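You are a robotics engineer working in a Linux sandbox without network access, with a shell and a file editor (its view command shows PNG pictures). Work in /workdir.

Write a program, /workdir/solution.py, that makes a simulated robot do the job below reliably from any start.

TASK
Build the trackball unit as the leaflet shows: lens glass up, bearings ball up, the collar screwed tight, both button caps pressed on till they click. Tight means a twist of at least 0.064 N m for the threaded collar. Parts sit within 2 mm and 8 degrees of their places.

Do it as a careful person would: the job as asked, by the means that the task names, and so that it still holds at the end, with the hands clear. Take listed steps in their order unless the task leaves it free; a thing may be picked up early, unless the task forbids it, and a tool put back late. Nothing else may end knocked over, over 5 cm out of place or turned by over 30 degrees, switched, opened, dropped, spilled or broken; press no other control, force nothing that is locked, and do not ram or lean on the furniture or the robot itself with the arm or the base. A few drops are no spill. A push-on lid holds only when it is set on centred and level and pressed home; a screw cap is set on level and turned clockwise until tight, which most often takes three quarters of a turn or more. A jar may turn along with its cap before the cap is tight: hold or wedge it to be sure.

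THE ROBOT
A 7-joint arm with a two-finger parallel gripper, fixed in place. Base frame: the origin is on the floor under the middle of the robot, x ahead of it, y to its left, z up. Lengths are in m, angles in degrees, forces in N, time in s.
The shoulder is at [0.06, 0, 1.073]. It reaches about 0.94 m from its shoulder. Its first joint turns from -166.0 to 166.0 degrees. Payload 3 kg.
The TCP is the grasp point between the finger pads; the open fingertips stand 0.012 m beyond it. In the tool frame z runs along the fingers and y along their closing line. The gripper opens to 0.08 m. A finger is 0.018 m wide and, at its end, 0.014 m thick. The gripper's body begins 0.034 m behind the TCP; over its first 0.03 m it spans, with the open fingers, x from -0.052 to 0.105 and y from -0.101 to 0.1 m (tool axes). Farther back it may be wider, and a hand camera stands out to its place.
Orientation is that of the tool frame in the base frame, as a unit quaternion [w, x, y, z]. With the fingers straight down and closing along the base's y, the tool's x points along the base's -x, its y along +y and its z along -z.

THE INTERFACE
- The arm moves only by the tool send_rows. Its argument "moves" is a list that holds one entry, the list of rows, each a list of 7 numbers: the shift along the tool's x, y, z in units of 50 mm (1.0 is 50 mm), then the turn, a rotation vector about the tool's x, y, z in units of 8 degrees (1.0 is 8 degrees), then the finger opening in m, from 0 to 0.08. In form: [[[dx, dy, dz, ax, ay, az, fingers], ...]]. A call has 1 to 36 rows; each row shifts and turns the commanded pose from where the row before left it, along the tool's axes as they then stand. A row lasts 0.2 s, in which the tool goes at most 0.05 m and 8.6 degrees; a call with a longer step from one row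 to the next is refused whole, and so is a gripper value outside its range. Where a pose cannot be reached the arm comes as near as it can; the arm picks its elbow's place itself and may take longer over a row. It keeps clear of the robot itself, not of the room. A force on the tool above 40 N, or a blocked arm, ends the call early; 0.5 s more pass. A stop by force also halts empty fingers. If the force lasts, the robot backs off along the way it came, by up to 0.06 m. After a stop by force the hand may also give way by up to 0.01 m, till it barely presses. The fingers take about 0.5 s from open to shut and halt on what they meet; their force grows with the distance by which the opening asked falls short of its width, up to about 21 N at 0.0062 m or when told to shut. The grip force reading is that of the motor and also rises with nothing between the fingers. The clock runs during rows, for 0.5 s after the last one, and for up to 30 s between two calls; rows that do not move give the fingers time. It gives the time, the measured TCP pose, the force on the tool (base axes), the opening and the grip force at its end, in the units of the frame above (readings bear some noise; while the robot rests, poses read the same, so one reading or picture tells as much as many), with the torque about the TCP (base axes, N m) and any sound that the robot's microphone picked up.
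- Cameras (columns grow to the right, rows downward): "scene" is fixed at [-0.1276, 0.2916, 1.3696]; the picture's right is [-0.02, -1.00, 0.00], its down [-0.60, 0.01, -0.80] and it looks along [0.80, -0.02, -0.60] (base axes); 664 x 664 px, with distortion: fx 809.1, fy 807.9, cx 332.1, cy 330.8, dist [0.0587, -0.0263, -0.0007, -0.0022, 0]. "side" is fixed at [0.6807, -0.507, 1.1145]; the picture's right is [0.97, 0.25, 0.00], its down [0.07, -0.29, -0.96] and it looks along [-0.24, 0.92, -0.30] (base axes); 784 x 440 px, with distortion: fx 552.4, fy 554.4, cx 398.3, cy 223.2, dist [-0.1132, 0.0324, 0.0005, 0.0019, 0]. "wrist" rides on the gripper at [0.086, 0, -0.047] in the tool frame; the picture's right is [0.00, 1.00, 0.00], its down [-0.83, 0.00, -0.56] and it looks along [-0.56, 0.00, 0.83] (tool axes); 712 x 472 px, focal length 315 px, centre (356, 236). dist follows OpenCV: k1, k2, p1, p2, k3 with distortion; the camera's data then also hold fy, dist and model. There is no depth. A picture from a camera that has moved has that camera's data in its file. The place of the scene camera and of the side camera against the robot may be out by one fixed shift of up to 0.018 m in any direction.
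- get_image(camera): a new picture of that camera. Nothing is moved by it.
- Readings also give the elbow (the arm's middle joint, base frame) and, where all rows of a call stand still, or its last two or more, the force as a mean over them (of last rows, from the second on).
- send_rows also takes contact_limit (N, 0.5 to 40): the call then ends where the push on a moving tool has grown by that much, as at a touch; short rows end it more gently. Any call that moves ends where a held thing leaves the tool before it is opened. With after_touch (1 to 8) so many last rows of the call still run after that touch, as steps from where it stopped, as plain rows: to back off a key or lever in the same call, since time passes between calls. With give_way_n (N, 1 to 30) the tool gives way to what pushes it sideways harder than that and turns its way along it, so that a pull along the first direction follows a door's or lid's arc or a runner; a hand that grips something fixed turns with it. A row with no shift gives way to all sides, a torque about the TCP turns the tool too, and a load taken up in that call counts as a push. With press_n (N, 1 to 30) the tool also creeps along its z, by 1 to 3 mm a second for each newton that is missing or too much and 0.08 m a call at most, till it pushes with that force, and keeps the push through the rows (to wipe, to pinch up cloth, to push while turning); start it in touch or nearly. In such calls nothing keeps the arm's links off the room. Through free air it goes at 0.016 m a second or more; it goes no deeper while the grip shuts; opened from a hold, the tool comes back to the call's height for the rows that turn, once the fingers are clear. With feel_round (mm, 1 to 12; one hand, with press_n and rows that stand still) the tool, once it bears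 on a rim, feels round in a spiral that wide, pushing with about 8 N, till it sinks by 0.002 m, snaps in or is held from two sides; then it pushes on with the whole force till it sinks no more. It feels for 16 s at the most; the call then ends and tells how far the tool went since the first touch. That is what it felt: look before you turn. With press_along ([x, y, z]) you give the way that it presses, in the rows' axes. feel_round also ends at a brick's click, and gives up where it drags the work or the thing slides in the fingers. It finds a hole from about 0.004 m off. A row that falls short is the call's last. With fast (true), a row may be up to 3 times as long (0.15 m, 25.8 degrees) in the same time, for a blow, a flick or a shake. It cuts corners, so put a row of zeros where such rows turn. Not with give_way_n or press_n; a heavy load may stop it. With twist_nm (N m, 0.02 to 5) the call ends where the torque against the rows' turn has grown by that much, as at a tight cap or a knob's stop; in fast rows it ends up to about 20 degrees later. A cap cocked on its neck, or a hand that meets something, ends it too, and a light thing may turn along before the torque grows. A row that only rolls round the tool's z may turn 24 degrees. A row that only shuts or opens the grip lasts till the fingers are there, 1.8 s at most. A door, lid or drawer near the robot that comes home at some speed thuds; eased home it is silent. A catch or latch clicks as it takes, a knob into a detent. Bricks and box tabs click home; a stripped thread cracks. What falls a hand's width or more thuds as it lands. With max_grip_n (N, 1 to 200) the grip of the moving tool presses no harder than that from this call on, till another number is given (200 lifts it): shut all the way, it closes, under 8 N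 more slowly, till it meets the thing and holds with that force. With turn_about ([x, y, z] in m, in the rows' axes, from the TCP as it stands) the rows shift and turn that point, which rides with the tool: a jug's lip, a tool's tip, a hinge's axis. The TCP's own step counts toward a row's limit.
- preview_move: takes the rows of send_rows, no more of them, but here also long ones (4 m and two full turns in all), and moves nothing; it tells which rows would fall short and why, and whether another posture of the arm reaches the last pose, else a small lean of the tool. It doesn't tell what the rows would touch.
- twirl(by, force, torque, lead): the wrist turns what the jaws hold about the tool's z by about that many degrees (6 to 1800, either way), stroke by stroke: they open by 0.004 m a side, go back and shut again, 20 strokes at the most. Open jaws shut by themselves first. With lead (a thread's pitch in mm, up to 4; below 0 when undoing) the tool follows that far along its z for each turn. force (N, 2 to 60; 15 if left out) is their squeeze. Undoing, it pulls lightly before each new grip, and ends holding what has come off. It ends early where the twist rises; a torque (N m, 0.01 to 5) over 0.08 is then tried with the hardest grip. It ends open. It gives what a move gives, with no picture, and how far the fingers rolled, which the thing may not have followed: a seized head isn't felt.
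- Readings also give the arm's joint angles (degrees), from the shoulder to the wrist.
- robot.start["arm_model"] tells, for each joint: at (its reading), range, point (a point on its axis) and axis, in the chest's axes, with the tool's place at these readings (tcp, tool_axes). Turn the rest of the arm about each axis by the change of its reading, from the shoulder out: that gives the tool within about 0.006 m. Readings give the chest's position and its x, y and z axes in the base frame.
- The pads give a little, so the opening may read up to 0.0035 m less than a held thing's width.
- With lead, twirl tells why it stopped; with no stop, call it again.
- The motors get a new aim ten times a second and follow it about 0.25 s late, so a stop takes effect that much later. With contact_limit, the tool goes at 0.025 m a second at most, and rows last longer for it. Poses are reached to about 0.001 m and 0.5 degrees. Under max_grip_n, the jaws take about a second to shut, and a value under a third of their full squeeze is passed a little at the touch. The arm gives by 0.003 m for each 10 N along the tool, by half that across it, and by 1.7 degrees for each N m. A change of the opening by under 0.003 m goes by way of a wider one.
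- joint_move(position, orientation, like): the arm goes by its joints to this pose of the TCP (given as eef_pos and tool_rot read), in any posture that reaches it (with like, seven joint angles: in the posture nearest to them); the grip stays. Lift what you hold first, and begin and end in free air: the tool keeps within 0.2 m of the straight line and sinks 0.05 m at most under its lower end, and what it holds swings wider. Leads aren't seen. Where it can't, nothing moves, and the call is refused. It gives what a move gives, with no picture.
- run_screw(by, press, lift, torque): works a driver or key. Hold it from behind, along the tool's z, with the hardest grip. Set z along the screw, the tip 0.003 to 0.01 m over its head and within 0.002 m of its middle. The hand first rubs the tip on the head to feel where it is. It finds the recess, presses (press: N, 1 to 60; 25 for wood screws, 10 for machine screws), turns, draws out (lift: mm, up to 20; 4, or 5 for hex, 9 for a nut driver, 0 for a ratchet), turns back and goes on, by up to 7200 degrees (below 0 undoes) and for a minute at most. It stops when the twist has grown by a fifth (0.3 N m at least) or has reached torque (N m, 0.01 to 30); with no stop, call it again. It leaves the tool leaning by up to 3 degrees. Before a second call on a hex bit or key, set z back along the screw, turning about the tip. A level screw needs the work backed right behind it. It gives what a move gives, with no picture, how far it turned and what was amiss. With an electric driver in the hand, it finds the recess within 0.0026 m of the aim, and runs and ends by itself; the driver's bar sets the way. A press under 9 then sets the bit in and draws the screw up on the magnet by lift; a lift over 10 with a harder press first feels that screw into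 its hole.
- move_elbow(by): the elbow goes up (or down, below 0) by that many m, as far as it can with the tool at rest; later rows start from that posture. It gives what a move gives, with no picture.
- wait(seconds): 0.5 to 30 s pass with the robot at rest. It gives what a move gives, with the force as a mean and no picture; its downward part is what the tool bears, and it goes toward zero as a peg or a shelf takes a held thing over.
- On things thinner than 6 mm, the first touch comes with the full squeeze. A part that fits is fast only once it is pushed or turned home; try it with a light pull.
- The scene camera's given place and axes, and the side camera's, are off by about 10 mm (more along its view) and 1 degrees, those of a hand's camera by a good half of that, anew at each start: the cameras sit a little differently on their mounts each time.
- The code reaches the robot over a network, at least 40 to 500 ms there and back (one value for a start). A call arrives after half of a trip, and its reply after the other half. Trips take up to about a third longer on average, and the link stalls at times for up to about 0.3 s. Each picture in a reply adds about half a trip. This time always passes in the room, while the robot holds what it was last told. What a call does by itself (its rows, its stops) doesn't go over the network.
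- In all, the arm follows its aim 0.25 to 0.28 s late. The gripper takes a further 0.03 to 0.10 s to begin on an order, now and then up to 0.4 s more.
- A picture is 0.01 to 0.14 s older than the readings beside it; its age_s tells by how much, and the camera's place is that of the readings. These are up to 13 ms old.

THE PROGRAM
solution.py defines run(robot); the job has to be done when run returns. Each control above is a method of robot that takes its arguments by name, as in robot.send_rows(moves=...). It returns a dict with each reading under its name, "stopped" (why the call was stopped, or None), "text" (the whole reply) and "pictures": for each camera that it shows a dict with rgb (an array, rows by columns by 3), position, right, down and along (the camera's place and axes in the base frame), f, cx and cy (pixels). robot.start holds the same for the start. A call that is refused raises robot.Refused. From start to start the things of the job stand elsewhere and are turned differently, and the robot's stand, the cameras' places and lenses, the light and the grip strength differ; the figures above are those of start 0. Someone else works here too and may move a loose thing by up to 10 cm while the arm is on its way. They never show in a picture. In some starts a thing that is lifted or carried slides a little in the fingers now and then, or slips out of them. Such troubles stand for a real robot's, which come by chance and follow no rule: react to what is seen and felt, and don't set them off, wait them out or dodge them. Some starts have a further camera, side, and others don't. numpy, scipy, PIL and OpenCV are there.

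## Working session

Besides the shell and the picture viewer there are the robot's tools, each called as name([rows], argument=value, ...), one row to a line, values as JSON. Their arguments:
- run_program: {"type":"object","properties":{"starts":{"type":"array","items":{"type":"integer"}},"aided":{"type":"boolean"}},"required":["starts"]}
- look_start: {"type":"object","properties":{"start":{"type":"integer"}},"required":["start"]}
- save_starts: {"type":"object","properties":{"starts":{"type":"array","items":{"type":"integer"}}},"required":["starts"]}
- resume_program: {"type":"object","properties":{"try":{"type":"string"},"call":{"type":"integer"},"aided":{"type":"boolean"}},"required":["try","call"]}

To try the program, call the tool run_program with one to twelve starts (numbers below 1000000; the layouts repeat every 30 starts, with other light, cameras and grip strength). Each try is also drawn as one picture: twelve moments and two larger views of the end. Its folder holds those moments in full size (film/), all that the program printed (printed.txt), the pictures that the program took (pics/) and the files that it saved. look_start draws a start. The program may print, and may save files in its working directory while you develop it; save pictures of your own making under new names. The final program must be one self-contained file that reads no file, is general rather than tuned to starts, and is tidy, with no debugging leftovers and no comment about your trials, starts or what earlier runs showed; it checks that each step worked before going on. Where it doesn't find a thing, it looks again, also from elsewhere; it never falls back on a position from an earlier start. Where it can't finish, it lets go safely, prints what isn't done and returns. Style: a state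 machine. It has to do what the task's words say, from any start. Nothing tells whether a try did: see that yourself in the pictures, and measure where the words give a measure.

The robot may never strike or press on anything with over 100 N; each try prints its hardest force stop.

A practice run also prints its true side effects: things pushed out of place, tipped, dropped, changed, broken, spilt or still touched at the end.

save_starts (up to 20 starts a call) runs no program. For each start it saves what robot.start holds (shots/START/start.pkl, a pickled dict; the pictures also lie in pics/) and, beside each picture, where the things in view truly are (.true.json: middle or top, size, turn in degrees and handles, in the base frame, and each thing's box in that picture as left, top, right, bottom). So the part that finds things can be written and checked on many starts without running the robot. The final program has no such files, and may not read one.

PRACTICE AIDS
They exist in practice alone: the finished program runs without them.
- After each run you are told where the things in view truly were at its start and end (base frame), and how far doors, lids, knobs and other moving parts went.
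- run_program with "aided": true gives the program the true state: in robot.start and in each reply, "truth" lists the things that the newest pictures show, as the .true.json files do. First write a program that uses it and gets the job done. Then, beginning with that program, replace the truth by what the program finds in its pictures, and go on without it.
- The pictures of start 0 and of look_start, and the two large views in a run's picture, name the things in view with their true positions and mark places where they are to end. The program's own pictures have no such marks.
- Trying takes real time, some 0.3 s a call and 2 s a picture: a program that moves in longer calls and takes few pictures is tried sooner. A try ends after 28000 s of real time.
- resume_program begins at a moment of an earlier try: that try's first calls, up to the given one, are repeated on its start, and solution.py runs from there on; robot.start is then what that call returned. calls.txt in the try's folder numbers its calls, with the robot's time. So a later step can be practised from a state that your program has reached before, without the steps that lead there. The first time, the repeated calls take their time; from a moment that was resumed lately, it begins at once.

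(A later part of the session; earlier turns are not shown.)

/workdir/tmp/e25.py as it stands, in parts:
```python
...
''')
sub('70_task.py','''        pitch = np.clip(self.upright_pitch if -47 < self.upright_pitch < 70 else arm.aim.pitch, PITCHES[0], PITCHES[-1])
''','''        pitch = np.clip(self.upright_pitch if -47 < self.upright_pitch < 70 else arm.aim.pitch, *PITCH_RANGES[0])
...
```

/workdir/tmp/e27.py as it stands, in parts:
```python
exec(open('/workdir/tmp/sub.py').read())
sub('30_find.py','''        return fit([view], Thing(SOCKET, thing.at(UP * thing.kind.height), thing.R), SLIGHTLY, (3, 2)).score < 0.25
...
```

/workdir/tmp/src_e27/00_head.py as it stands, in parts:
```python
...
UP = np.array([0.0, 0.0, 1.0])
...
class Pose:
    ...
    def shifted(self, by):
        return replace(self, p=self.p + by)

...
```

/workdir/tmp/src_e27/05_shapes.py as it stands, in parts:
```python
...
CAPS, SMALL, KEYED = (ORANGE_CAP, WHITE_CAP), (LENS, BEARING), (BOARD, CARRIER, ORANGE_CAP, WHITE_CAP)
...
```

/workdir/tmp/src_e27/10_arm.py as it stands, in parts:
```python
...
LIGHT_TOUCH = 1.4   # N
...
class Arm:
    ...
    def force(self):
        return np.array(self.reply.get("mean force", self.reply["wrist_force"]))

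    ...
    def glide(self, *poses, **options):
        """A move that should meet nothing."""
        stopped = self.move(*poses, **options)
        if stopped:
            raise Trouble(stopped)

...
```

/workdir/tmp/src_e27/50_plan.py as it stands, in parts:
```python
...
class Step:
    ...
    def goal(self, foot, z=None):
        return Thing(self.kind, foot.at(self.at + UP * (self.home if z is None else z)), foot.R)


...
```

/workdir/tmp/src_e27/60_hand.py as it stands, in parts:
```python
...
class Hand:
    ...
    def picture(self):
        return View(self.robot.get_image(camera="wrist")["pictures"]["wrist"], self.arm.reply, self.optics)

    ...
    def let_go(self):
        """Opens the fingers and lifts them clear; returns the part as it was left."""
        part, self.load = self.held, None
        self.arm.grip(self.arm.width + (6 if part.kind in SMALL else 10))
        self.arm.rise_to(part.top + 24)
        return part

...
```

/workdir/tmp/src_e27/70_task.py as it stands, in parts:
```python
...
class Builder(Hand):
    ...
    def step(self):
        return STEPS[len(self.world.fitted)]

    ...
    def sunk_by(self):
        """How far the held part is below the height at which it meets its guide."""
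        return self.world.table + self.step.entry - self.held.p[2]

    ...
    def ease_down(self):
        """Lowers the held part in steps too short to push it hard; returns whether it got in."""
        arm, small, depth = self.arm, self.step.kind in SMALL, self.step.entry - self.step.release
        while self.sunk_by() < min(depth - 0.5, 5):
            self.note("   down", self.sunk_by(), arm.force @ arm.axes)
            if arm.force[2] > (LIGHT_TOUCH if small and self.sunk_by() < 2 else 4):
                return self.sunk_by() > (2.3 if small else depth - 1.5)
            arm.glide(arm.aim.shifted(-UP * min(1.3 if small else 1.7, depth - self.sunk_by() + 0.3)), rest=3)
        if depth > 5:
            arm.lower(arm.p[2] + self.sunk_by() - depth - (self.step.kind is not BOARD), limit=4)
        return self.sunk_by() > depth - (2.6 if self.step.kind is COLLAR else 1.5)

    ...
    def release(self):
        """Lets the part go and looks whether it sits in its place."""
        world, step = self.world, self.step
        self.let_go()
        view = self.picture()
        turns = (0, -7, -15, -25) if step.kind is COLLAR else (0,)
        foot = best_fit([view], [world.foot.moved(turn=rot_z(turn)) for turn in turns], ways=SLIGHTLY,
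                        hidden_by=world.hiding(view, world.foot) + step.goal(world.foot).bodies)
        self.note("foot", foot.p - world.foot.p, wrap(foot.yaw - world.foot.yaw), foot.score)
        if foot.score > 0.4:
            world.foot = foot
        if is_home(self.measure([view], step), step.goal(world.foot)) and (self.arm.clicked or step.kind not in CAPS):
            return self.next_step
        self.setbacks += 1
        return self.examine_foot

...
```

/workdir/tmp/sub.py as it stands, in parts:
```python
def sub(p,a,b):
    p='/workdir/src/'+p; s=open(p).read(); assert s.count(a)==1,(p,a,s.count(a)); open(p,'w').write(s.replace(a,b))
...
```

```bash
cd /workdir; python3 tmp/drops.py 036; grep -n -i "force\|stopped" runs/036_start120/calls.log | grep -v "mean force" | cut -c1-330 | head; grep -n "place_foot" runs/036_start121/calls.log | cut -c1-140 | head -20
```

```text
036_start120 348 DONE
036_start121 428 DONE
    board0 0+82 WxxfpirOK  
    lens2 105+87 fpffpffpfpirOK  
    collar7 294+81 fpfpitrOK  
    orange cap8 375+28 fpirxOK  
183:235 insert:collar7 8 {'contact_limit': 4} 537.5 [545.0, 310.6, 793.3] [0.4, 0.0, -0.3] [0.02, 0.04, 0.03] 0.0536 13.8 j [30, -34, 33] ['stops so far: 1, the hardest at 40 N', "stopped in row 8: the force on the tool changed by as much as was asked; the commanded pose now lies on the row's line, as far along as the tool got"]
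221:273 tighten:collar7 25 {'press_n': 3, 'twist_nm': 0.07} 624.9 [546.0, 310.7, 790.4] [-0.4, 0.3, 0.9] [0.03, -0.01, -0.02] 0.0537 13.7 j [17, -19, 29] ['stops so far: 1, the hardest at 40 N', 'stopped in row 18: the torque grew by the amount asked; the commanded pose is now the measured one']
238:295 pick:orange cap8 13 {'contact_limit': 3} 674.5 [578.5, 158.4, 755.2] [-0.1, 1.7, 0.5] [0.02, 0.02, 0.0] 0.039 19.5 j [14, -58, 33] ['stops so far: 1, the hardest at 40 N', "stopped in row 13: the force on the tool changed by as much as was asked; the commanded pose now lies on the row's line, as far along as the tool got
256:317 insert:orange cap8 5 {'contact_limit': 4} 719.6 [575.8, 272.2, 775.6] [0.2, 0.7, 0.0] [0.0, 0.02, -0.06] 0.0391 20.0 j [27, -32, 32] ['stops so far: 1, the hardest at 40 N', "stopped in row 5: the force on the tool changed by as much as was asked; the commanded pose now lies on the row's line, as far along as the tool go
277:343 insert:white cap9 5 {'contact_limit': 4} 780.3 [515.1, 349.3, 776.3] [-0.4, 1.0, 1.0] [0.02, 0.03, 0.01] 0.0387 18.6 j [-3, 1, 26] ['stops so far: 1, the hardest at 40 N', "stopped in row 5: the force on the tool changed by as much as was asked; the commanded pose now lies on the row's line, as far along as the tool got"
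14:26 place_foot:board0 1 {} 74.6 [604.5, 547.4, 838.5] [0.1, 0.2, 0.4] [-0.02, -0.02, 0.0] 0.0803 0.1 j [30, -50, 35] []
15:27 place_foot:board0 25 {} 80.6 [627.0, 559.5, 811.0] [-0.2, -0.3, -0.3] [-0.01, 0.0, 0.02] 0.0539 0.2 j [11, -13, 45] ['mean force: [0.0
16:28 place_foot:board0 5 {'contact_limit': 6} 82.4 [626.4, 558.9, 798.4] [-0.3, -0.4, 0.7] [0.02, -0.02, 0.01] 0.0539 0.1 j [11, -13, 44] [
17:30 place_foot:board0 1 {} 84.0 [626.5, 558.9, 792.6] [0.2, 0.4, -0.2] [-0.02, -0.02, -0.01] 0.0539 0.1 j [11, -13, 44] []
18:31 place_foot:board0 10 {'contact_limit': 4} 86.8 [626.5, 559.5, 771.2] [0.4, 0.3, 0.4] [0.01, 0.0, 0.03] 0.0539 0.1 j [10, -13, 43] []
19:32 place_foot:board0 1 {} 88.1 [626.2, 560.0, 771.4] [-1.6, 2.6, 2.1] [0.05, 0.07, -0.03] 0.0453 19.4 j [10, -13, 43] ['mean force: [-1.0
20:33 place_foot:board0 12 {} 91.3 [596.1, 527.9, 770.6] [2.9, 2.6, 0.2] [-0.06, -0.08, -0.03] 0.0453 18.9 j [18, -17, 36] []
21:34 place_foot:board0 1 {} 92.4 [594.6, 527.6, 770.3] [1.1, 0.0, 0.6] [-0.04, 0.02, -0.03] 0.0555 0.1 j [18, -17, 36] ['mean force: [0.65,
22:35 place_foot:board0 6 {} 94.4 [594.5, 527.8, 798.6] [-0.4, 0.3, 0.6] [0.01, -0.04, 0.0] 0.0555 0.0 j [19, -16, 38] ['mean force: [-0.37,
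26:42 place_foot:board0 1 {} 113.6 [602.0, 536.5, 850.9] [-0.6, -0.3, 1.0] [0.02, 0.01, 0.0] 0.0555 0.1 j [43, -42, 66] []
27:43 place_foot:board0 29 {} 120.1 [597.6, 532.3, 811.4] [0.4, -0.1, -0.2] [-0.02, 0.02, -0.01] 0.0542 0.0 j [13, -14, 55] ['mean force: [-
28:44 place_foot:board0 5 {'contact_limit': 6} 121.9 [597.5, 532.2, 798.0] [-0.2, 0.2, 0.1] [0.0, 0.01, 0.01] 0.0542 0.0 j [13, -14, 54] ['m
29:46 place_foot:board0 1 {} 123.5 [597.5, 532.3, 792.6] [0.3, 1.0, 0.4] [-0.01, 0.04, 0.0] 0.0542 0.1 j [13, -14, 53] []
30:47 place_foot:board0 11 {'contact_limit': 4} 126.4 [597.0, 532.4, 769.3] [0.9, 0.3, -0.2] [0.0, -0.02, 0.02] 0.0542 0.0 j [13, -14, 52] [
31:48 place_foot:board0 1 {} 127.8 [597.2, 532.2, 769.5] [1.6, -0.6, 0.1] [-0.03, -0.01, 0.05] 0.0456 19.3 j [13, -14, 52] ['mean force: [0.
32:49 place_foot:board0 4 {} 129.3 [583.8, 531.3, 769.3] [3.9, -0.9, -0.8] [-0.05, -0.05, 0.12] 0.0456 19.5 j [13, -14, 50] []
33:50 place_foot:board0 1 {} 130.5 [581.8, 532.7, 769.5] [-0.1, -0.2, 0.4] [0.06, -0.01, 0.01] 0.0554 0.0 j [13, -14, 50] ['mean force: [0.5
34:51 place_foot:board0 6 {} 132.4 [581.9, 532.4, 799.1] [0.1, 0.4, -0.1] [-0.01, -0.03, 0.02] 0.0554 0.0 j [13, -14, 52] ['mean force: [0.2
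```

```bash
cd /workdir && grep -n "stops so far" runs/036_start120/calls.log | head -1 | cut -c1-100; sed -n 1,400p runs/036_start120/calls.log | grep -v "stops so far" | tail -3 | cut -c1-250;  grep -n "stop" runs/036_start120/calls.log | head -8 | cut -c1-420; grep -n ">>\|TROUBLE" runs/036_start120/dev.log | head -12; sed -n 1,60p runs/036_start121/dev.log | cut -c1-150
```

```text
76:103 release:lens2 1 {} 249.2 [543.5, 310.7, 791.7] [0.8, 0.8, 1.3] [0.03, 0.01, -0.02] 0.0214 0.2
100 insert:lens2 4 {} 244.2 [544.6, 310.6, 793.3] [0.2, -0.2, 0.9] [0.0, -0.01, 0.03] 0.0112 19.1 j [26, -29, 32] ['mean force: [0.24, -0.1, -0.2]']
101 insert:lens2 4 {} 246.0 [544.2, 310.6, 792.7] [2.2, 0.3, 1.5] [-0.03, -0.03, 0.01] 0.0112 19.2 j [26, -29, 32] ['mean force: [2.03, 0.44, 0.83]']
102 insert:lens2 4 {} 247.8 [544.3, 311.0, 791.7] [0.8, 1.0, 3.6] [0.01, 0.01, 0.0] 0.0112 19.2 j [26, -29, 32] ['mean force: [0.86, 0.35, 2.74]']
76:103 release:lens2 1 {} 249.2 [543.5, 310.7, 791.7] [0.8, 0.8, 1.3] [0.03, 0.01, -0.02] 0.0214 0.2 j [26, -29, 31] ['mean force: [0.43, -0.08, 4.82]', 'stops so far: 1, the hardest at 40 N', 'stopped in row 1: the force on the tool passed its limit at 40 N (the readings are from after the stop); the commanded pose is now the measured one']
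77:104 release:lens2 5 {} 251.2 [543.0, 310.2, 811.6] [-1.1, 0.0, 0.4] [0.03, -0.03, 0.02] 0.0175 0.0 j [28, -28, 33] ['mean force: [-0.26, 0.14, 0.1]', 'stops so far: 1, the hardest at 40 N']
78:106 find_part:bearing3 9 {} 255.1 [601.4, 244.0, 816.0] [-0.2, -0.3, 0.1] [0.01, 0.02, -0.03] 0.0175 0.0 j [25, -23, 65] ['mean force: [0.36, -0.5, 0.15]', 'stops so far: 1, the hardest at 40 N']
79:108 find_part:bearing3 18 {} 260.6 [507.4, 257.9, 812.6] [0.1, 0.0, 0.1] [-0.01, -0.01, 0.02] 0.0175 0.0 j [32, -59, 41] ['mean force: [-0.08, -0.11, 0.04]', 'stops so far: 1, the hardest at 40 N']
80:110 pick:bearing3 1 {} 263.6 [507.5, 257.7, 812.7] [0.5, -0.2, -0.4] [0.0, 0.01, 0.03] 0.0175 0.0 j [32, -59, 41] ['stops so far: 1, the hardest at 40 N']
81:111 pick:bearing3 16 {} 267.8 [549.7, 203.8, 811.1] [-1.0, -0.2, -1.0] [0.01, 0.02, 0.01] 0.0221 0.0 j [52, -53, 39] ['mean force: [0.07, -0.01, -0.41]', 'stops so far: 1, the hardest at 40 N']
82:112 pick:bearing3 9 {'contact_limit': 6} 270.6 [549.9, 203.9, 777.4] [-0.5, -0.6, -0.7] [0.0, 0.05, 0.02] 0.0221 0.1 j [47, -57, 37] ['mean force: [-0.34, 0.32, 0.02]', 'stops so far: 1, the hardest at 40 N']
83:114 pick:bearing3 1 {} 272.7 [550.3, 204.9, 774.1] [-0.7, -0.2, -0.5] [0.01, -0.02, -0.02] 0.0221 0.0 j [47, -57, 37] ['stops so far: 1, the hardest at 40 N']
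1:0 find_work:board0 >> t=0.0 real=0 cpu=0
2:1 survey:board0 >> t=1.4 real=1 cpu=0
4:17 calibrate:board0 >> t=37.4 real=32 cpu=15
9:25 place_foot:board0 >> t=71.0 real=49 cpu=20
10:25 find_part:board0 >> t=71.0 real=49 cpu=20
12:30 pick:board0 >> t=90.1 real=58 cpu=21
15:37 insert:board0 >> t=107.8 real=65 cpu=22
23:48 release:board0 >> t=129.9 real=79 cpu=22
30:51 next_step:board0 >> t=133.5 real=81 cpu=23
31:51 find_part:carrier1 >> t=133.5 real=81 cpu=23
33:55 pick:carrier1 >> t=143.1 real=87 cpu=24
36:62 insert:carrier1 >> t=160.4 real=93 cpu=25
0 find_work:board0 >> t=0.0 real=0 cpu=0
1 survey:board0 >> t=1.3 real=0 cpu=0
17 survey:board0 found 0.86 0.81 0.81
17 calibrate:board0 >> t=32.3 real=34 cpu=19
25 calibrate:board0  refit foot d [0.13, 0.32, 0.15] -0.12 s 0.76
25 calibrate:board0  refit foot d [0.01, 0.02, 0.0] -0.02 s 0.88
25 calibrate:board0  refit foot d [0.01, 0.02, 0.0] -0.02 s 0.80
25 calibrate:board0 feet 0.76 0.88 0.80
25 place_foot:board0 >> t=68.5 real=51 cpu=23
29 place_foot:board0  refit foot d [-0.06, -0.09, 0.0] -0.02 s 0.70
32 place_foot:board0  take [5.39, -0.0, 31.14] [-9.88, 0.01] 163.24 s 0.70 w 45.30
35 examine_foot:board0 >> t=94.4 real=63 cpu=25
41 examine_foot:board0  refit foot d [0.89, 4.1, 0.0] -7.48 s 0.41
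41 examine_foot:board0  refit foot d [5.87, 0.2, 0.0] -1.75 s 0.30
41 examine_foot:board0  refit foot d [3.0, 0.36, 0.0] -3.88 s 0.09
41 examine_foot:board0  refit foot d [1.0, 0.23, 0.0] -2.48 s 0.07
41 examine_foot:board0  refit foot d [0.21, 1.5, 0.0] -1.50 s 0.14
41 examine_foot:board0  refit foot d [2.82, 4.42, 0.0] -2.82 s 0.24
41 examine_foot:board0  refit foot d [0.25, 2.2, 0.0] -1.64 s 0.09
41 examine_foot:board0  refit foot d [1.26, -1.28, 0.0] -1.70 s 0.32
41 examine_foot:board0  refit foot d [3.75, -2.22, 0.0] -3.89 s 0.27
41 examine_foot:board0  refit foot d [0.24, -1.5, 0.0] -4.12 s 0.12
41 examine_foot:board0  refit foot d [-1.09, 0.2, 0.0] -1.67 s 0.30
41 examine_foot:board0  refit foot d [-1.1, 0.12, 0.0] -9.63 s 0.30
41 examine_foot:board0  refit foot d [-0.17, -1.25, 0.0] -3.13 s 0.07
41 examine_foot:board0  refit foot d [1.42, 4.08, 0.0] -1.72 s 0.89
41 examine_foot:board0  refit foot d [1.41, 4.08, 0.0] -9.71 s 0.89
41 examine_foot:board0  refit foot d [-0.48, 1.33, 0.0] -1.80 s 0.08
41 examine_foot:board0  refit foot d [1.42, -2.92, 0.0] -1.72 s 0.89
41 examine_foot:board0  refit foot d [1.42, -2.92, 0.0] -9.72 s 0.89
41 examine_foot:board0  refit foot d [0.07, -2.38, 0.0] -2.04 s 0.11
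41 examine_foot:board0  refit foot d [-1.82, 0.76, 0.0] 1.26 s 0.07
41 examine_foot:board0  refit foot d [-1.15, 2.07, 0.0] -0.55 s 0.09
41 examine_foot:board0  refit foot d [1.44, -0.99, 0.0] -0.24 s 0.05
41 examine_foot:board0  refit foot d [-5.47, 4.06, 0.0] -1.50 s 0.85
41 examine_foot:board0  refit foot d [-1.84, 3.24, 0.0] -4.91 s 0.32
41 examine_foot:board0  refit foot d [-0.06, 2.08, 0.0] -3.02 s 0.10
41 examine_foot:board0  refit foot d [-5.58, -2.92, 0.0] -1.72 s 0.89
41 examine_foot:board0  refit foot d [-1.52, -3.71, 0.0] -4.52 s 0.30
41 examine_foot:board0  refit foot d [0.02, -2.24, 0.0] -3.19 s 0.10
41 examine_foot:board0 foot [1.42, 4.08, 0.0] -9.72 0.89
41 place_foot:board0 >> t=106.7 real=74 cpu=30
45 place_foot:board0  refit foot d [-0.26, 0.07, 0.0] 0.02 s 0.77
48 place_foot:board0  take [0.05, 0.01, 29.71] [-0.11, -0.04] 147.52 s 0.77 w 45.60
51 examine_foot:board0 >> t=132.4 real=84 cpu=31
57 examine_foot:board0  refit foot d [0.36, 0.53, 0.0] 1.07 s 0.85
57 examine_foot:board0 foot [0.36, 0.53, 0.0] 1.07 0.85
57 place_foot:board0 >> t=145.0 real=95 cpu=36
57 find_part:board0 >> t=145.0 real=95 cpu=36
62 find_part:board0 target [(np.float64(0.8297026772964495), np.float64(0.0))]
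62 pick:board0 >> t=163.0 real=105 cpu=38
66 pick:board0  refit board d [-0.3, -0.02, 0.0] 0.09 s 0.90
69 pick:board0  take [-0.69, 0.0, 9.6] [0.32, -0.16] 165.14 s 0.90 w 43.20
69 insert:board0 >> t=176.7 real=110 cpu=39
72 insert:board0  load 0.95 False [-0.05, 0.0, 0.42] 179.71
72 insert:board0  check_load [-0.74, 0.0, 10.02] [0.24, -0.16] 165.10 s 0.95 w 43.20
72 insert:board0  refit foot d [0.18, 0.16, 0.0] -0.05 s 0.75
74 insert:board0    down -0.79 [0.25, 0.07, 0.21]
75 insert:board0    down 1.31 [-0.06, -0.34, -0.03]
76 insert:board0    down 2.51 [0.03, 0.04, -0.08]
```

```bash
cd /workdir && grep "lens2" runs/036_start120/dev.log | cut -c1-150; grep "lens2" runs/036_start121/dev.log | cut -c1-150 | grep -v "down\|refit"; grep "collar7\|orange cap8" runs/036_start121/dev.log | cut -c1-150 | grep -v "down\|refit"
```

```text
74 find_part:lens2 >> t=183.3 real=111 cpu=26
78 find_part:lens2 target [(np.float64(0.9565472081197457), np.float64(0.0))]
78 pick:lens2 >> t=193.2 real=117 cpu=27
84 pick:lens2  refit lens d [-0.22, 0.06, 0.0] 2.79 s 0.92
87 pick:lens2  take [-0.0, -0.0, 17.72] [0.11, 0.04] -143.20 s 0.92 w 11.20
87 insert:lens2 >> t=218.0 real=127 cpu=28
90 insert:lens2  load 0.75 True [-0.15, -0.01, -1.39] 179.91
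93 insert:lens2  load again 0.79 True [-0.35, -0.01, -1.31] 179.94
93 insert:lens2  check_load [-0.35, -0.01, 16.41] [0.04, 0.04] -143.19 s 0.79 w 11.20
93 insert:lens2  refit carrier d [-0.73, -0.28, 0.0] 0.10 s 0.93
97 insert:lens2    down -0.71 [0.24, 0.15, -0.08]
98 insert:lens2    down 0.59 [-0.19, 0.05, 0.01]
99 insert:lens2    down 1.79 [-0.55, 0.03, 0.12]
100 insert:lens2    down 2.89 [-0.13, -0.23, 0.2]
101 insert:lens2    down 3.49 [-1.87, -0.91, -0.83]
102 insert:lens2 peck True [-0.48, 0.43, 4.49] [-0.89, -0.25, -2.74]
102 release:lens2 >> t=247.8 real=147 cpu=29
105 release:lens2 foot [-0.21, -0.22, 0.0] 0.01 0.81
105 release:lens2  refit lens d [0.11, -0.26, 0.15] -0.01 s 0.96
105 release:lens2  refit lens d [-0.07, 0.09, -0.18] -0.02 s 0.25
105 release:lens2  refit lens d [0.06, 0.01, 1.22] 0.05 s 0.32
105 release:lens2  refit lens d [0.06, 0.05, 0.38] 0.00 s 0.17
105 release:lens2 seen [0.27, -0.07, 0.15] 0.94 -0.01 0.96
105 next_step:lens2 >> t=251.2 real=152 cpu=29
105 find_part:lens2 >> t=244.5 real=156 cpu=43
109 find_part:lens2 target [(np.float64(0.7038412826012326), np.float64(90.0))]
109 pick:lens2 >> t=254.9 real=162 cpu=44
116 pick:lens2  take [-4.43, 0.02, 11.63] [53.1, -0.13] 0.51 s 0.49 w 10.80
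118 pick:lens2  load 0.40 False [-0.0, 0.01, -0.57] 112.01
118 pick:lens2  check_load [-4.43, 0.02, 11.06] [53.12, -0.15] 0.49 s 0.40 w 10.80
122 find_part:lens2 >> t=290.5 real=180 cpu=46
126 find_part:lens2 target [(np.float64(0.45001156585442437), np.float64(90.0))]
126 find_part:lens2 >> t=298.7 real=186 cpu=49
132 find_part:lens2 target [(np.float64(0.46734238950593565), np.float64(90.00000000000001))]
132 pick:lens2 >> t=314.3 real=198 cpu=54
139 pick:lens2  take [-1.69, 0.64, 16.71] [-40.27, -5.61] 0.45 s 0.38 w 11.00
141 pick:lens2  load 0.40 False [-0.07, 0.0, -0.17] 134.86
141 pick:lens2  check_load [-1.76, 0.64, 16.54] [-40.23, -5.61] 0.46 s 0.40 w 11.00
145 find_part:lens2 >> t=350.5 real=215 cpu=56
149 find_part:lens2 target [(np.float64(0.7084234776417752), np.float64(90.0))]
149 find_part:lens2 >> t=358.5 real=221 cpu=59
155 find_part:lens2 target [(np.float64(0.8510254402163058), np.float64(90.0))]
155 pick:lens2 >> t=376.1 real=231 cpu=61
162 pick:lens2  take [-2.66, -0.11, 16.83] [-40.22, 1.0] -179.70 s 0.90 w 10.90
164 pick:lens2  load 0.79 False [0.25, -0.0, 0.93] 135.16
164 pick:lens2  check_load [-2.41, -0.12, 17.75] [-40.39, 1.02] -179.72 s 0.79 w 10.90
168 find_part:lens2 >> t=407.6 real=246 cpu=63
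172 find_part:lens2 target [(np.float64(0.8650325169373121), np.float64(0.0))]
172 pick:lens2 >> t=415.4 real=250 cpu=64
179 pick:lens2  take [0.4, -0.04, 17.2] [-0.3, 0.37] -138.71 s 0.92 w 11.30
179 insert:lens2 >> t=431.3 real=257 cpu=65
182 insert:lens2  load 0.80 False [-0.13, 0.01, 0.13] 179.52
182 insert:lens2  check_load [0.28, -0.03, 17.33] [-0.31, 0.37] -138.70 s 0.80 w 11.10
189 insert:lens2 peck True [-0.07, 0.22, 4.63] [-0.08, -0.01, 0.06]
189 release:lens2 >> t=448.8 real=270 cpu=65
192 release:lens2 foot [0.27, -0.07, 0.0] 0.07 0.72
192 release:lens2 seen [-0.12, -0.1, -0.02] 0.66 -0.05 0.89
192 next_step:lens2 >> t=451.8 real=272 cpu=65
294 find_part:collar7 >> t=637.1 real=382 cpu=74
298 find_part:collar7 target [(np.float64(0.641662103799788), np.float64(0.0))]
298 pick:collar7 >> t=646.4 real=387 cpu=75
304 pick:collar7  take [14.27, 0.08, 28.76] [-25.06, -0.18] -146.81 s 0.65 w 53.80
306 pick:collar7  load 0.56 False [0.45, 0.13, -0.41] 154.03
306 pick:collar7  check_load [14.72, 0.22, 28.35] [-25.09, -0.4] -146.30 s 0.56 w 53.80
310 find_part:collar7 >> t=679.0 real=403 cpu=76
314 find_part:collar7 target [(np.float64(0.8177009187585285), np.float64(0.0))]
314 pick:collar7 >> t=686.7 real=407 cpu=76
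320 pick:collar7  take [-0.34, -0.05, 35.01] [-0.05, 0.1] -126.62 s 0.69 w 53.60
320 insert:collar7 >> t=699.2 real=412 cpu=77
323 insert:collar7  load 0.85 False [-0.04, -0.03, 0.11] 179.86
323 insert:collar7  check_load [-0.38, -0.07, 35.12] [0.09, 0.1] -126.54 s 0.85 w 53.60
334 insert:collar7 peck True [0.4, 0.0, 18.82] [-0.05, -0.36, 0.5]
334 tighten:collar7 >> t=724.9 real=430 cpu=77
340 tighten:collar7 stroke 294.00 -0.85 -1.19 53.60 None
350 tighten:collar7 stroke 294.00 -0.85 -1.29 53.40 None
357 tighten:collar7 stroke 294.00 -0.95 -1.59 52.80 None
363 tighten:collar7 stroke 294.00 108.49 -1.29 53.20 stopped in row 18: the torque grew by the amount asked; the commanded pose is now the measured on
372 tighten:collar7 twists [0.04, 0.06, 0.08, 0.11, 0.1, 0.09, 0.1, 0.17, 0.25]
372 release:collar7 >> t=799.9 real=508 cpu=77
375 release:collar7 foot [-0.64, -0.09, 0.0] -0.52 0.77
375 release:collar7 seen [0.28, -0.24, 0.34] 0.80 0.75 0.57
375 next_step:collar7 >> t=803.4 real=511 cpu=78
375 find_part:orange cap8 >> t=803.4 real=511 cpu=78
379 find_part:orange cap8 target [(np.float64(0.6458613137591356), np.float64(0.0))]
379 pick:orange cap8 >> t=811.9 real=516 cpu=79
386 pick:orange cap8  take [-0.15, -0.01, 17.31] [-0.21, 0.14] -0.00 s 0.92 w 39.30
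386 insert:orange cap8 >> t=825.0 real=523 cpu=79
389 insert:orange cap8  load 0.92 False [-0.38, 0.01, -0.23] 179.05
389 insert:orange cap8  check_load [-0.53, -0.0, 17.08] [-0.94, 0.15] -0.29 s 0.92 w 39.30
393 insert:orange cap8 lowered 1.16 [0.12, 0.2, 1.16]
394 insert:orange cap8 press True 5.87 [1.07, 0.41, 5.84] stopped in row 2: it sank and bears again, or is held from two sides; the commanded pose is 
394 release:orange cap8 >> t=842.0 real=544 cpu=79
397 release:orange cap8 foot [-0.2, -0.27, 0.0] 0.26 0.85
397 release:orange cap8 seen [0.0, 0.0, 0.0] 0.00 0.00 0.00
397 examine_foot:orange cap8 >> t=844.9 real=547 cpu=80
403 examine_foot:orange cap8 foot [0.32, -0.24, 0.0] -0.23 0.65
403 examine_foot:orange cap8 seen [0.1, 0.03, -0.58] 0.43 0.42 0.89
403 next_step:orange cap8 >> t=858.2 real=557 cpu=81
```

```bash
cd /workdir && cat > tmp/e28.py <<'EOF'
exec(open('/workdir/tmp/sub.py').read())
sub('70_task.py','''        world, step = self.world, self.step
        self.let_go()
        view = self.picture()
''','''        arm, world, step = self.arm, self.world, self.step
        if step.kind in SMALL and arm.force[2] > LIGHT_TOUCH:
            arm.glide(arm.aim.shifted(1.2 * UP), rest=2)   # fingers that bear on the carrier would catch on it
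        self.let_go()
        view = self.picture()
''')
sub('70_task.py','''step.goal(world.foot)) and (self.arm.clicked or step.kind not in CAPS):''','''step.goal(world.foot)) and (arm.clicked or step.kind not in CAPS):''')
sub('70_task.py','''            if arm.force[2] > (LIGHT_TOUCH if small and self.sunk_by() < 2 else 4):
                return self.sunk_by() > (2.3 if small else depth - 1.5)
''','''            if arm.force[2] > (LIGHT_TOUCH if small and self.sunk_by() < 2 else 4):
                return self.sunk_by() > (2.3 if small else depth - 1.5)
''')
EOF
python3 tmp/e28.py && python3 mk.py
```

```text
111407
```

run_program(starts=[122,123,124,125,126,127,128,129,130,131,132,133], aided=true)

```text
start 122: the program ran to its end; ended at 717 s after 378 calls; force stops 0; side effects: none; picture: runs/037_start122/film.png
truly, at the start (base frame, m): weighted foot middle [0.482, 0.445, 0.757], turned -70.0 degrees; blue sensor board middle [0.321, 0.699, 0.755], turned -23.0 degrees; bearing carrier middle [0.664, 0.422, 0.747], turned -20.0 degrees; lens barrel middle [0.357, 0.429, 0.747], turned 179.0 degrees; ball bearing unit middle [0.423, 0.714, 0.748], turned 59.0 degrees; ball bearing unit middle [0.536, 0.518, 0.748], turned -9.0 degrees; ball bearing unit middle [0.402, 0.338, 0.748], turned 32.0 degrees; red ball middle [0.585, 0.501, 0.757], turned -177.0 degrees; threaded collar middle [0.286, 0.508, 0.766], turned -147.0 degrees; button cap middle [0.659, 0.28, 0.746], turned 49.0 degrees; button cap middle [0.528, 0.574, 0.746], turned -68.0 degrees; small parts tray middle [0.331, 0.651, 0.746], turned -43.0 degrees
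truly, at the end (base frame, m): weighted foot middle [0.482, 0.447, 0.757], turned -71.0 degrees; blue sensor board middle [0.481, 0.447, 0.766], turned -70.0 degrees; bearing carrier middle [0.481, 0.447, 0.772], turned -70.0 degrees; lens barrel middle [0.481, 0.447, 0.775], turned -146.0 degrees; ball bearing unit middle [0.479, 0.434, 0.782], turned 77.0 degrees; ball bearing unit middle [0.494, 0.452, 0.782], turned -11.0 degrees; ball bearing unit middle [0.471, 0.455, 0.782], turned 35.0 degrees; red ball middle [0.481, 0.447, 0.802], turned -179.0 degrees; threaded collar middle [0.482, 0.447, 0.782], turned -147.0 degrees; button cap middle [0.466, 0.491, 0.763], turned 109.0 degrees; button cap middle [0.497, 0.402, 0.763], turned -71.0 degrees; leaflet middle [0.639, 0.681, 0.873], turned -45.0 degrees; small parts tray middle [0.331, 0.651, 0.746], turned -43.0 degrees
pick: the bearing is not where it was
The trackball unit is built.

start 123: the program ran to its end; ended at 609 s after 329 calls; force stops 0; side effects: none; picture: runs/037_start123/film.png
truly, at the start (base frame, m): weighted foot middle [0.472, 0.493, 0.757], turned -137.0 degrees; blue sensor board middle [0.342, 0.649, 0.755], turned -22.0 degrees; bearing carrier middle [0.35, 0.422, 0.747], turned 1.0 degrees; lens barrel middle [0.288, 0.478, 0.747], turned -50.0 degrees; ball bearing unit middle [0.557, 0.281, 0.748], turned -119.0 degrees; ball bearing unit middle [0.611, 0.307, 0.748], turned -101.0 degrees; ball bearing unit middle [0.556, 0.481, 0.748], turned -66.0 degrees; red ball middle [0.364, 0.53, 0.761], turned 112.0 degrees; threaded collar middle [0.516, 0.365, 0.766], turned -101.0 degrees; button cap middle [0.606, 0.438, 0.746], turned 41.0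 degrees; button cap middle [0.778, 0.289, 0.746], turned -16.0 degrees
truly, at the end (base frame, m): weighted foot middle [0.472, 0.49, 0.757], turned -138.0 degrees; blue sensor board middle [0.472, 0.491, 0.766], turned -138.0 degrees; bearing carrier middle [0.472, 0.491, 0.772], turned -137.0 degrees; lens barrel middle [0.472, 0.491, 0.775], turned -49.0 degrees; ball bearing unit middle [0.476, 0.504, 0.782], turned -124.0 degrees; ball bearing unit middle [0.459, 0.488, 0.782], turned -100.0 degrees; ball bearing unit middle [0.481, 0.481, 0.782], turned 28.0 degrees; red ball middle [0.472, 0.491, 0.802], turned 113.0 degrees; threaded collar middle [0.472, 0.49, 0.782], turned -99.0 degrees; button cap middle [0.507, 0.522, 0.763], turned -137.0 degrees; button cap middle [0.437, 0.459, 0.763], turned 43.0 degrees; leaflet middle [0.686, 0.585, 0.873], turned -47.0 degrees; small parts tray middle [0.354, 0.601, 0.746], turned -42.0 degrees
The trackball unit is built.

start 124: the program ran to its end; ended at 719 s after 351 calls; force stops 0; side effects: none; picture: runs/037_start124/film.png
truly, at the start (base frame, m): weighted foot middle [0.522, 0.343, 0.757], turned 67.0 degrees; blue sensor board middle [0.414, 0.6, 0.755], turned -27.0 degrees; bearing carrier middle [0.528, 0.155, 0.747], turned 23.0 degrees; lens barrel middle [0.456, 0.481, 0.751], turned 45.0 degrees; ball bearing unit middle [0.33, 0.349, 0.748], turned -48.0 degrees; ball bearing unit middle [0.272, 0.626, 0.748], turned -118.0 degrees; ball bearing unit middle [0.365, 0.389, 0.748], turned 79.0 degrees; red ball middle [0.311, 0.694, 0.757], turned -50.0 degrees; threaded collar middle [0.61, 0.26, 0.766], turned 179.0 degrees; button cap middle [0.59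, 0.108, 0.746], turned -108.0 degrees; button cap middle [0.809, 0.167, 0.746], turned -164.0 degrees; small parts tray middle [0.421, 0.551, 0.746], turned -47.0 degrees; leaflet middle [0.674, 0.575, 0.873], turned -45.0 degrees
truly, at the end (base frame, m): weighted foot middle [0.522, 0.343, 0.757], turned 67.0 degrees; blue sensor board middle [0.522, 0.343, 0.766], turned 68.0 degrees; bearing carrier middle [0.522, 0.342, 0.772], turned 67.0 degrees; lens barrel middle [0.522, 0.342, 0.775], turned 132.0 degrees; ball bearing unit middle [0.524, 0.329, 0.782], turned -52.0 degrees; ball bearing unit middle [0.533, 0.35, 0.782], turned -121.0 degrees; ball bearing unit middle [0.51, 0.348, 0.782], turned 77.0 degrees; red ball middle [0.522, 0.342, 0.801], turned -53.0 degrees; threaded collar middle [0.522, 0.343, 0.782], turned -162.0 degrees; button cap middle [0.503, 0.299, 0.763], turned -113.0 degrees; button cap middle [0.54, 0.386, 0.763], turned -113.0 degrees; small parts tray middle [0.421, 0.551, 0.746], turned -47.0 degrees; leaflet middle [0.674, 0.575, 0.873], turned -45.0 degrees
insert: stopped in row 9: the held thing left the tool; the commanded pose is now the measured one
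The trackball unit is built.

start 125: the program ran to its end; ended at 788 s after 354 calls; force stops 0; side effects: none; picture: runs/037_start125/film.png
truly, at the start (base frame, m): weighted foot middle [0.39, 0.586, 0.757], turned 165.0 degrees; blue sensor board middle [0.093, 0.543, 0.755], turned 28.0 degrees; bearing carrier middle [0.705, 0.452, 0.747], turned 84.0 degrees; lens barrel middle [0.126, 0.742, 0.747], turned 97.0 degrees; ball bearing unit middle [0.34, 0.496, 0.748], turned -30.0 degrees; ball bearing unit middle [0.413, 0.494, 0.748], turned 138.0 degrees; ball bearing unit middle [0.268, 0.645, 0.748], turned -168.0 degrees; red ball middle [0.544, 0.579, 0.757], turned -20.0 degrees; threaded collar middle [0.547, 0.423, 0.766], turned -78.0 degrees; button cap middle [0.32, 0.404, 0.746], turned -73.0 degrees; button cap middle [0.499, 0.513, 0.746], turned 16.0 degrees; small parts tray middle [0.137, 0.521, 0.746], turned 8.0 degrees
truly, at the end (base frame, m): weighted foot middle [0.39, 0.586, 0.757], turned 164.0 degrees; blue sensor board middle [0.39, 0.586, 0.766], turned 164.0 degrees; bearing carrier middle [0.389, 0.585, 0.772], turned 164.0 degrees; lens barrel middle [0.389, 0.585, 0.775], turned 109.0 degrees; ball bearing unit middle [0.38, 0.595, 0.782], turned -29.0 degrees; ball bearing unit middle [0.385, 0.573, 0.782], turned 144.0 degrees; ball bearing unit middle [0.402, 0.589, 0.782], turned -72.0 degrees; red ball middle [0.389, 0.586, 0.802], turned -21.0 degrees; threaded collar middle [0.39, 0.586, 0.782], turned -79.0 degrees; button cap middle [0.435, 0.573, 0.763], turned -16.0 degrees; button cap middle [0.344, 0.599, 0.763], turned -16.0 degrees; leaflet middle [0.37, 0.784, 0.873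], turned 0.0 degrees; small parts tray middle [0.137, 0.521, 0.746], turned 8.0 degrees
pick: the bearing is not where it was
The trackball unit is built.

start 126: the program ran to its end; ended at 755 s after 380 calls; force stops 0; side effects: none; picture: runs/037_start126/film.png
truly, at the start (base frame, m): weighted foot middle [0.55, 0.383, 0.757], turned 92.0 degrees; blue sensor board middle [0.317, 0.699, 0.755], turned -25.0 degrees; bearing carrier middle [0.3, 0.455, 0.747], turned 135.0 degrees; lens barrel middle [0.398, 0.738, 0.747], turned -162.0 degrees; ball bearing unit middle [0.279, 0.582, 0.748], turned 40.0 degrees; ball bearing unit middle [0.512, 0.619, 0.748], turned 158.0 degrees; ball bearing unit middle [0.296, 0.785, 0.748], turned 148.0 degrees; red ball middle [0.246, 0.663, 0.761], turned -69.0 degrees; threaded collar middle [0.421, 0.442, 0.766], turned 5.0 degrees; button cap middle [0.709, 0.299, 0.746], turned -44.0 degrees; button cap middle [0.628, 0.187, 0.746], turned -140.0 degrees; small parts tray middle [0.325, 0.651, 0.746], turned -45.0 degrees
truly, at the end (base frame, m): weighted foot middle [0.549, 0.382, 0.757], turned 84.0 degrees; blue sensor board middle [0.55, 0.382, 0.766], turned 84.0 degrees; bearing carrier middle [0.55, 0.382, 0.772], turned 84.0 degrees; lens barrel middle [0.55, 0.381, 0.775], turned 147.0 degrees; ball bearing unit middle [0.558, 0.393, 0.782], turned 50.0 degrees; ball bearing unit middle [0.536, 0.383, 0.782], turned 118.0 degrees; ball bearing unit middle [0.555, 0.369, 0.782], turned 121.0 degrees; red ball middle [0.55, 0.382, 0.801], turned -73.0 degrees; threaded collar middle [0.549, 0.382, 0.782], turned -2.0 degrees; button cap middle [0.545, 0.335, 0.763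], turned -95.0 degrees; button cap middle [0.554, 0.429, 0.763], turned -96.0 degrees; leaflet middle [0.639, 0.681, 0.873], turned -45.0 degrees; small parts tray middle [0.325, 0.651, 0.746], turned -45.0 degrees
The trackball unit is built.

start 127: the program ran to its end; ended at 761 s after 410 calls; force stops 0; side effects: none; picture: runs/037_start127/film.png
truly, at the start (base frame, m): weighted foot middle [0.553, 0.527, 0.757], turned -115.0 degrees; blue sensor board middle [0.363, 0.679, 0.755], turned -22.0 degrees; bearing carrier middle [0.781, 0.234, 0.747], turned 131.0 degrees; lens barrel middle [0.516, 0.381, 0.747], turned -32.0 degrees; ball bearing unit middle [0.464, 0.628, 0.752], turned -29.0 degrees; ball bearing unit middle [0.427, 0.459, 0.748], turned 98.0 degrees; ball bearing unit middle [0.456, 0.706, 0.748], turned 139.0 degrees; red ball middle [0.58, 0.374, 0.757], turned 139.0 degrees; threaded collar middle [0.65, 0.419, 0.766], turned 58.0 degrees; button cap middle [0.601, 0.295, 0.746], turned -180.0 degrees; button cap middle [0.684, 0.491, 0.746], turned -101.0 degrees
truly, at the end (base frame, m): weighted foot middle [0.552, 0.526, 0.757], turned -115.0 degrees; blue sensor board middle [0.552, 0.526, 0.766], turned -115.0 degrees; bearing carrier middle [0.552, 0.526, 0.772], turned -114.0 degrees; lens barrel middle [0.552, 0.526, 0.775], turned -35.0 degrees; ball bearing unit middle [0.551, 0.539, 0.782], turned -33.0 degrees; ball bearing unit middle [0.564, 0.521, 0.782], turned 96.0 degrees; ball bearing unit middle [0.541, 0.518, 0.782], turned 99.0 degrees; red ball middle [0.552, 0.526, 0.801], turned 137.0 degrees; threaded collar middle [0.552, 0.526, 0.782], turned 58.0 degrees; button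 cap middle [0.572, 0.569, 0.763], turned -116.0 degrees; button cap middle [0.532, 0.484, 0.763], turned -115.0 degrees; leaflet middle [0.71, 0.681, 0.873], turned -45.0 degrees; small parts tray middle [0.374, 0.632, 0.746], turned -42.0 degrees
insert: stopped in row 5: the held thing left the tool; the commanded pose is now the measured one
The trackball unit is built.

start 128: the program ran to its end; ended at 799 s after 399 calls; force stops 0; side effects: none; picture: runs/037_start128/film.png
truly, at the start (base frame, m): weighted foot middle [0.603, 0.522, 0.757], turned 172.0 degrees; blue sensor board middle [0.365, 0.654, 0.755], turned -23.0 degrees; bearing carrier middle [0.726, 0.157, 0.747], turned -177.0 degrees; lens barrel middle [0.434, 0.784, 0.747], turned 3.0 degrees; ball bearing unit middle [0.541, 0.447, 0.748], turned 32.0 degrees; ball bearing unit middle [0.666, 0.445, 0.748], turned 63.0 degrees; ball bearing unit middle [0.47, 0.513, 0.748], turned -66.0 degrees; red ball middle [0.31, 0.768, 0.757], turned 52.0 degrees; threaded collar middle [0.464, 0.425, 0.766], turned -34.0 degrees; button cap middle [0.653, 0.307, 0.746], turned 26.0 degrees; button cap middle [0.718, 0.285, 0.746], turned -16.0 degrees; small parts tray middle [0.376, 0.606, 0.746], turned -43.0 degrees
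truly, at the end (base frame, m): weighted foot middle [0.593, 0.512, 0.757], turned 171.0 degrees; blue sensor board middle [0.593, 0.512, 0.766], turned 172.0 degrees; bearing carrier middle [0.593, 0.511, 0.772], turned 172.0 degrees; lens barrel middle [0.593, 0.511, 0.775], turned -83.0 degrees; ball bearing unit middle [0.591, 0.498, 0.782], turned -90.0 degrees; ball bearing unit middle [0.583, 0.52, 0.782], turned -55.0 degrees; red ball middle [0.593, 0.512, 0.802], turned 54.0 degrees; threaded collar middle [0.593, 0.512, 0.782], turned -43.0 degrees; button cap middle [0.64, 0.504, 0.763], turned -10.0 degrees; button cap middle [0.547, 0.519, 0.763], turned -9.0 degrees; leaflet middle [0.71, 0.681, 0.873], turned -45.0 degrees; small parts tray middle [0.376, 0.606, 0.746], turned -43.0 degrees
pick: stopped in row 21: the held thing left the tool; the commanded pose is now the measured one
insert: stopped in row 12: the held thing left the tool; the commanded pose is now the measured one
The trackball unit is built.

start 129: the program ran to its end; ended at 754 s after 388 calls; force stops 0; side effects: none; picture: runs/037_start129/film.png
truly, at the start (base frame, m): weighted foot middle [0.641, 0.048, 0.757], turned 146.0 degrees; blue sensor board middle [0.768, 0.27, 0.755], turned -70.0 degrees; bearing carrier middle [0.614, 0.181, 0.747], turned -77.0 degrees; lens barrel middle [0.587, 0.251, 0.747], turned -11.0 degrees; ball bearing unit middle [0.719, 0.36, 0.748], turned -150.0 degrees; ball bearing unit middle [0.65, -0.086, 0.748], turned 13.0 degrees; ball bearing unit middle [0.664, -0.042, 0.748], turned 114.0 degrees; red ball middle [0.633, 0.312, 0.757], turned -90.0 degrees; threaded collar middle [0.726, -0.147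, 0.766], turned -11.0 degrees; button cap middle [0.792, -0.251, 0.746], turned 14.0 degrees; button cap middle [0.794, 0.056, 0.746], turned 174.0 degrees
truly, at the end (base frame, m): weighted foot middle [0.64, 0.048, 0.757], turned 144.0 degrees; blue sensor board middle [0.64, 0.049, 0.766], turned 145.0 degrees; bearing carrier middle [0.64, 0.048, 0.772], turned 145.0 degrees; lens barrel middle [0.64, 0.049, 0.775], turned -11.0 degrees; ball bearing unit middle [0.634, 0.061, 0.782], turned -157.0 degrees; ball bearing unit middle [0.653, 0.047, 0.782], turned 7.0 degrees; ball bearing unit middle [0.632, 0.038, 0.782], turned 98.0 degrees; red ball middle [0.64, 0.049, 0.802], turned -92.0 degrees; threaded collar middle [0.64, 0.048, 0.782], turned -110.0 degrees; button cap middle [0.679, 0.021, 0.763], turned 144.0 degrees; button cap middle [0.602, 0.076, 0.763], turned 145.0 degrees; small parts tray middle [0.74, 0.23, 0.746], turned -90.0 degrees; leaflet middle [0.957, 0.026, 0.873], turned -91.0 degrees
insert: stopped in row 11: the held thing left the tool; the commanded pose is now the measured one
The trackball unit is built.

start 130: the program ran to its end; ended at 677 s after 364 calls; force stops 0; side effects: none; picture: runs/037_start130/film.png
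truly, at the start (base frame, m): weighted foot middle [0.466, 0.51, 0.757], turned -108.0 degrees; blue sensor board middle [0.362, 0.711, 0.755], turned -22.0 degrees; bearing carrier middle [0.457, 0.341, 0.747], turned 53.0 degrees; lens barrel middle [0.317, 0.522, 0.747], turned 101.0 degrees; ball bearing unit middle [0.436, 0.696, 0.752], turned 29.0 degrees; ball bearing unit middle [0.439, 0.4, 0.748], turned -97.0 degrees; ball bearing unit middle [0.262, 0.581, 0.748], turned -62.0 degrees; red ball middle [0.366, 0.443, 0.757], turned -142.0 degrees; threaded collar middle [0.619, 0.354, 0.766], turned -104.0 degrees; button cap middle [0.521, 0.377, 0.746], turned -46.0 degrees; button cap middle [0.563, 0.439, 0.746], turned 61.0 degrees
truly, at the end (base frame, m): weighted foot middle [0.466, 0.51, 0.757], turned -108.0 degrees; blue sensor board middle [0.467, 0.509, 0.766], turned -108.0 degrees; bearing carrier middle [0.466, 0.509, 0.772], turned -108.0 degrees; lens barrel middle [0.466, 0.509, 0.775], turned 100.0 degrees; ball bearing unit middle [0.456, 0.5, 0.782], turned 50.0 degrees; ball bearing unit middle [0.479, 0.505, 0.782], turned -66.0 degrees; ball bearing unit middle [0.463, 0.523, 0.782], turned -63.0 degrees; red ball middle [0.466, 0.509, 0.801], turned -146.0 degrees; threaded collar middle [0.466, 0.51, 0.782], turned -108.0 degrees; button cap middle [0.481, 0.554, 0.763], turned -108.0 degrees; button cap middle [0.452, 0.465, 0.763], turned 72.0 degrees; small parts tray middle [0.373, 0.663, 0.746], turned -42.0 degrees; leaflet middle [0.639, 0.681, 0.873], turned -45.0 degrees
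The trackball unit is built.

start 131: the program ran to its end; ended at 633 s after 315 calls; force stops 0; side effects: none; picture: runs/037_start131/film.png
truly, at the start (base frame, m): weighted foot middle [0.518, 0.523, 0.757], turned -98.0 degrees; blue sensor board middle [0.353, 0.689, 0.755], turned -27.0 degrees; bearing carrier middle [0.693, 0.368, 0.747], turned 59.0 degrees; lens barrel middle [0.458, 0.633, 0.751], turned 122.0 degrees; ball bearing unit middle [0.482, 0.67, 0.748], turned -110.0 degrees; ball bearing unit middle [0.637, 0.404, 0.748], turned -73.0 degrees; ball bearing unit middle [0.258, 0.531, 0.748], turned -58.0 degrees; red ball middle [0.388, 0.469, 0.757], turned -112.0 degrees; threaded collar middle [0.655, 0.278, 0.766], turned -126.0 degrees; button cap middle [0.614, 0.148, 0.746], turned 56.0 degrees; button cap middle [0.384, 0.382, 0.746], turned -2.0 degrees; small parts tray middle [0.36, 0.641, 0.746], turned -47.0 degrees
truly, at the end (base frame, m): weighted foot middle [0.517, 0.523, 0.757], turned -98.0 degrees; blue sensor board middle [0.517, 0.523, 0.766], turned -98.0 degrees; bearing carrier middle [0.517, 0.523, 0.772], turned -97.0 degrees; lens barrel middle [0.517, 0.522, 0.775], turned 124.0 degrees; ball bearing unit middle [0.53, 0.521, 0.782], turned 12.0 degrees; ball bearing unit middle [0.512, 0.535, 0.782], turned -90.0 degrees; ball bearing unit middle [0.509, 0.512, 0.782], turned -54.0 degrees; red ball middle [0.517, 0.523, 0.802], turned -109.0 degrees; threaded collar middle [0.517, 0.523, 0.782], turned -124.0 degrees; button cap middle [0.524, 0.569, 0.763], turned 82.0 degrees; button cap middle [0.511, 0.476, 0.763], turned 82.0 degrees; leaflet middle [0.674, 0.646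, 0.873], turned -45.0 degrees; small parts tray middle [0.36, 0.641, 0.746], turned -47.0 degrees
The trackball unit is built.

start 132: the program ran to its end; ended at 867 s after 421 calls; force stops 0; side effects: none; picture: runs/037_start132/film.png
truly, at the start (base frame, m): weighted foot middle [0.638, 0.488, 0.757], turned 108.0 degrees; blue sensor board middle [0.408, 0.711, 0.755], turned -25.0 degrees; bearing carrier middle [0.768, 0.211, 0.747], turned -37.0 degrees; lens barrel middle [0.332, 0.506, 0.747], turned 104.0 degrees; ball bearing unit middle [0.458, 0.376, 0.748], turned -5.0 degrees; ball bearing unit middle [0.54, 0.456, 0.748], turned -131.0 degrees; ball bearing unit middle [0.47, 0.633, 0.752], turned 93.0 degrees; red ball middle [0.537, 0.315, 0.757], turned 164.0 degrees; threaded collar middle [0.691, 0.263, 0.766], turned 1.0 degrees; button cap middle [0.766, 0.387, 0.746], turned -15.0 degrees; button cap middle [0.56, 0.406, 0.746], turned 6.0 degrees
truly, at the end (base frame, m): weighted foot middle [0.572, 0.527, 0.757], turned 88.0 degrees; blue sensor board middle [0.572, 0.527, 0.766], turned 88.0 degrees; bearing carrier middle [0.572, 0.527, 0.772], turned 88.0 degrees; lens barrel middle [0.572, 0.527, 0.775], turned 80.0 degrees; ball bearing unit middle [0.579, 0.538, 0.782], turned -25.0 degrees; ball bearing unit middle [0.558, 0.527, 0.782], turned -151.0 degrees; ball bearing unit middle [0.578, 0.515, 0.782], turned 74.0 degrees; red ball middle [0.572, 0.526, 0.801], turned 143.0 degrees; threaded collar middle [0.572, 0.527, 0.782], turned -21.0 degrees; button cap middle [0.571, 0.48, 0.763], turned -92.0 degrees; button cap middle [0.573, 0.574, 0.763], turned 88.0 degrees; leaflet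 middle [0.745, 0.646, 0.873], turned -45.0 degrees; small parts tray middle [0.416, 0.663, 0.746], turned -45.0 degrees
place_foot: the foot is not where it was
examine_foot: the foot is not where it was
The trackball unit is built.

start 133: the program ran to its end; ended at 796 s after 376 calls; force stops 0; side effects: none; picture: runs/037_start133/film.png
truly, at the start (base frame, m): weighted foot middle [0.335, 0.53, 0.757], turned -44.0 degrees; blue sensor board middle [0.444, 0.66, 0.755], turned -28.0 degrees; bearing carrier middle [0.526, 0.398, 0.747], turned -109.0 degrees; lens barrel middle [0.571, 0.535, 0.747], turned -22.0 degrees; ball bearing unit middle [0.494, 0.728, 0.748], turned 6.0 degrees; ball bearing unit middle [0.333, 0.653, 0.748], turned 58.0 degrees; ball bearing unit middle [0.547, 0.488, 0.748], turned 78.0 degrees; red ball middle [0.627, 0.408, 0.757], turned -100.0 degrees; threaded collar middle [0.742, 0.161, 0.766], turned -4.0 degrees; button cap middle [0.602, 0.554, 0.746], turned 48.0 degrees; button cap middle [0.726, 0.409, 0.746], turned -95.0 degrees
truly, at the end (base frame, m): weighted foot middle [0.335, 0.53, 0.757], turned -44.0 degrees; blue sensor board middle [0.336, 0.531, 0.766], turned -44.0 degrees; bearing carrier middle [0.335, 0.53, 0.772], turned -44.0 degrees; lens barrel middle [0.335, 0.53, 0.775], turned -20.0 degrees; ball bearing unit middle [0.322, 0.534, 0.782], turned 73.0 degrees; red ball middle [0.335, 0.53, 0.802], turned -100.0 degrees; threaded collar middle [0.335, 0.53, 0.782], turned -1.0 degrees; button cap middle [0.302, 0.563, 0.763], turned 136.0 degrees; button cap middle [0.369, 0.497, 0.763], turned -43.0 degrees; small parts tray middle [0.45, 0.612, 0.746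], turned -48.0 degrees; leaflet middle [0.745, 0.646, 0.873], turned -45.0 degrees
insert: stopped in row 13: the held thing left the tool; the commanded pose is now the measured one
The trackball unit is built.
```

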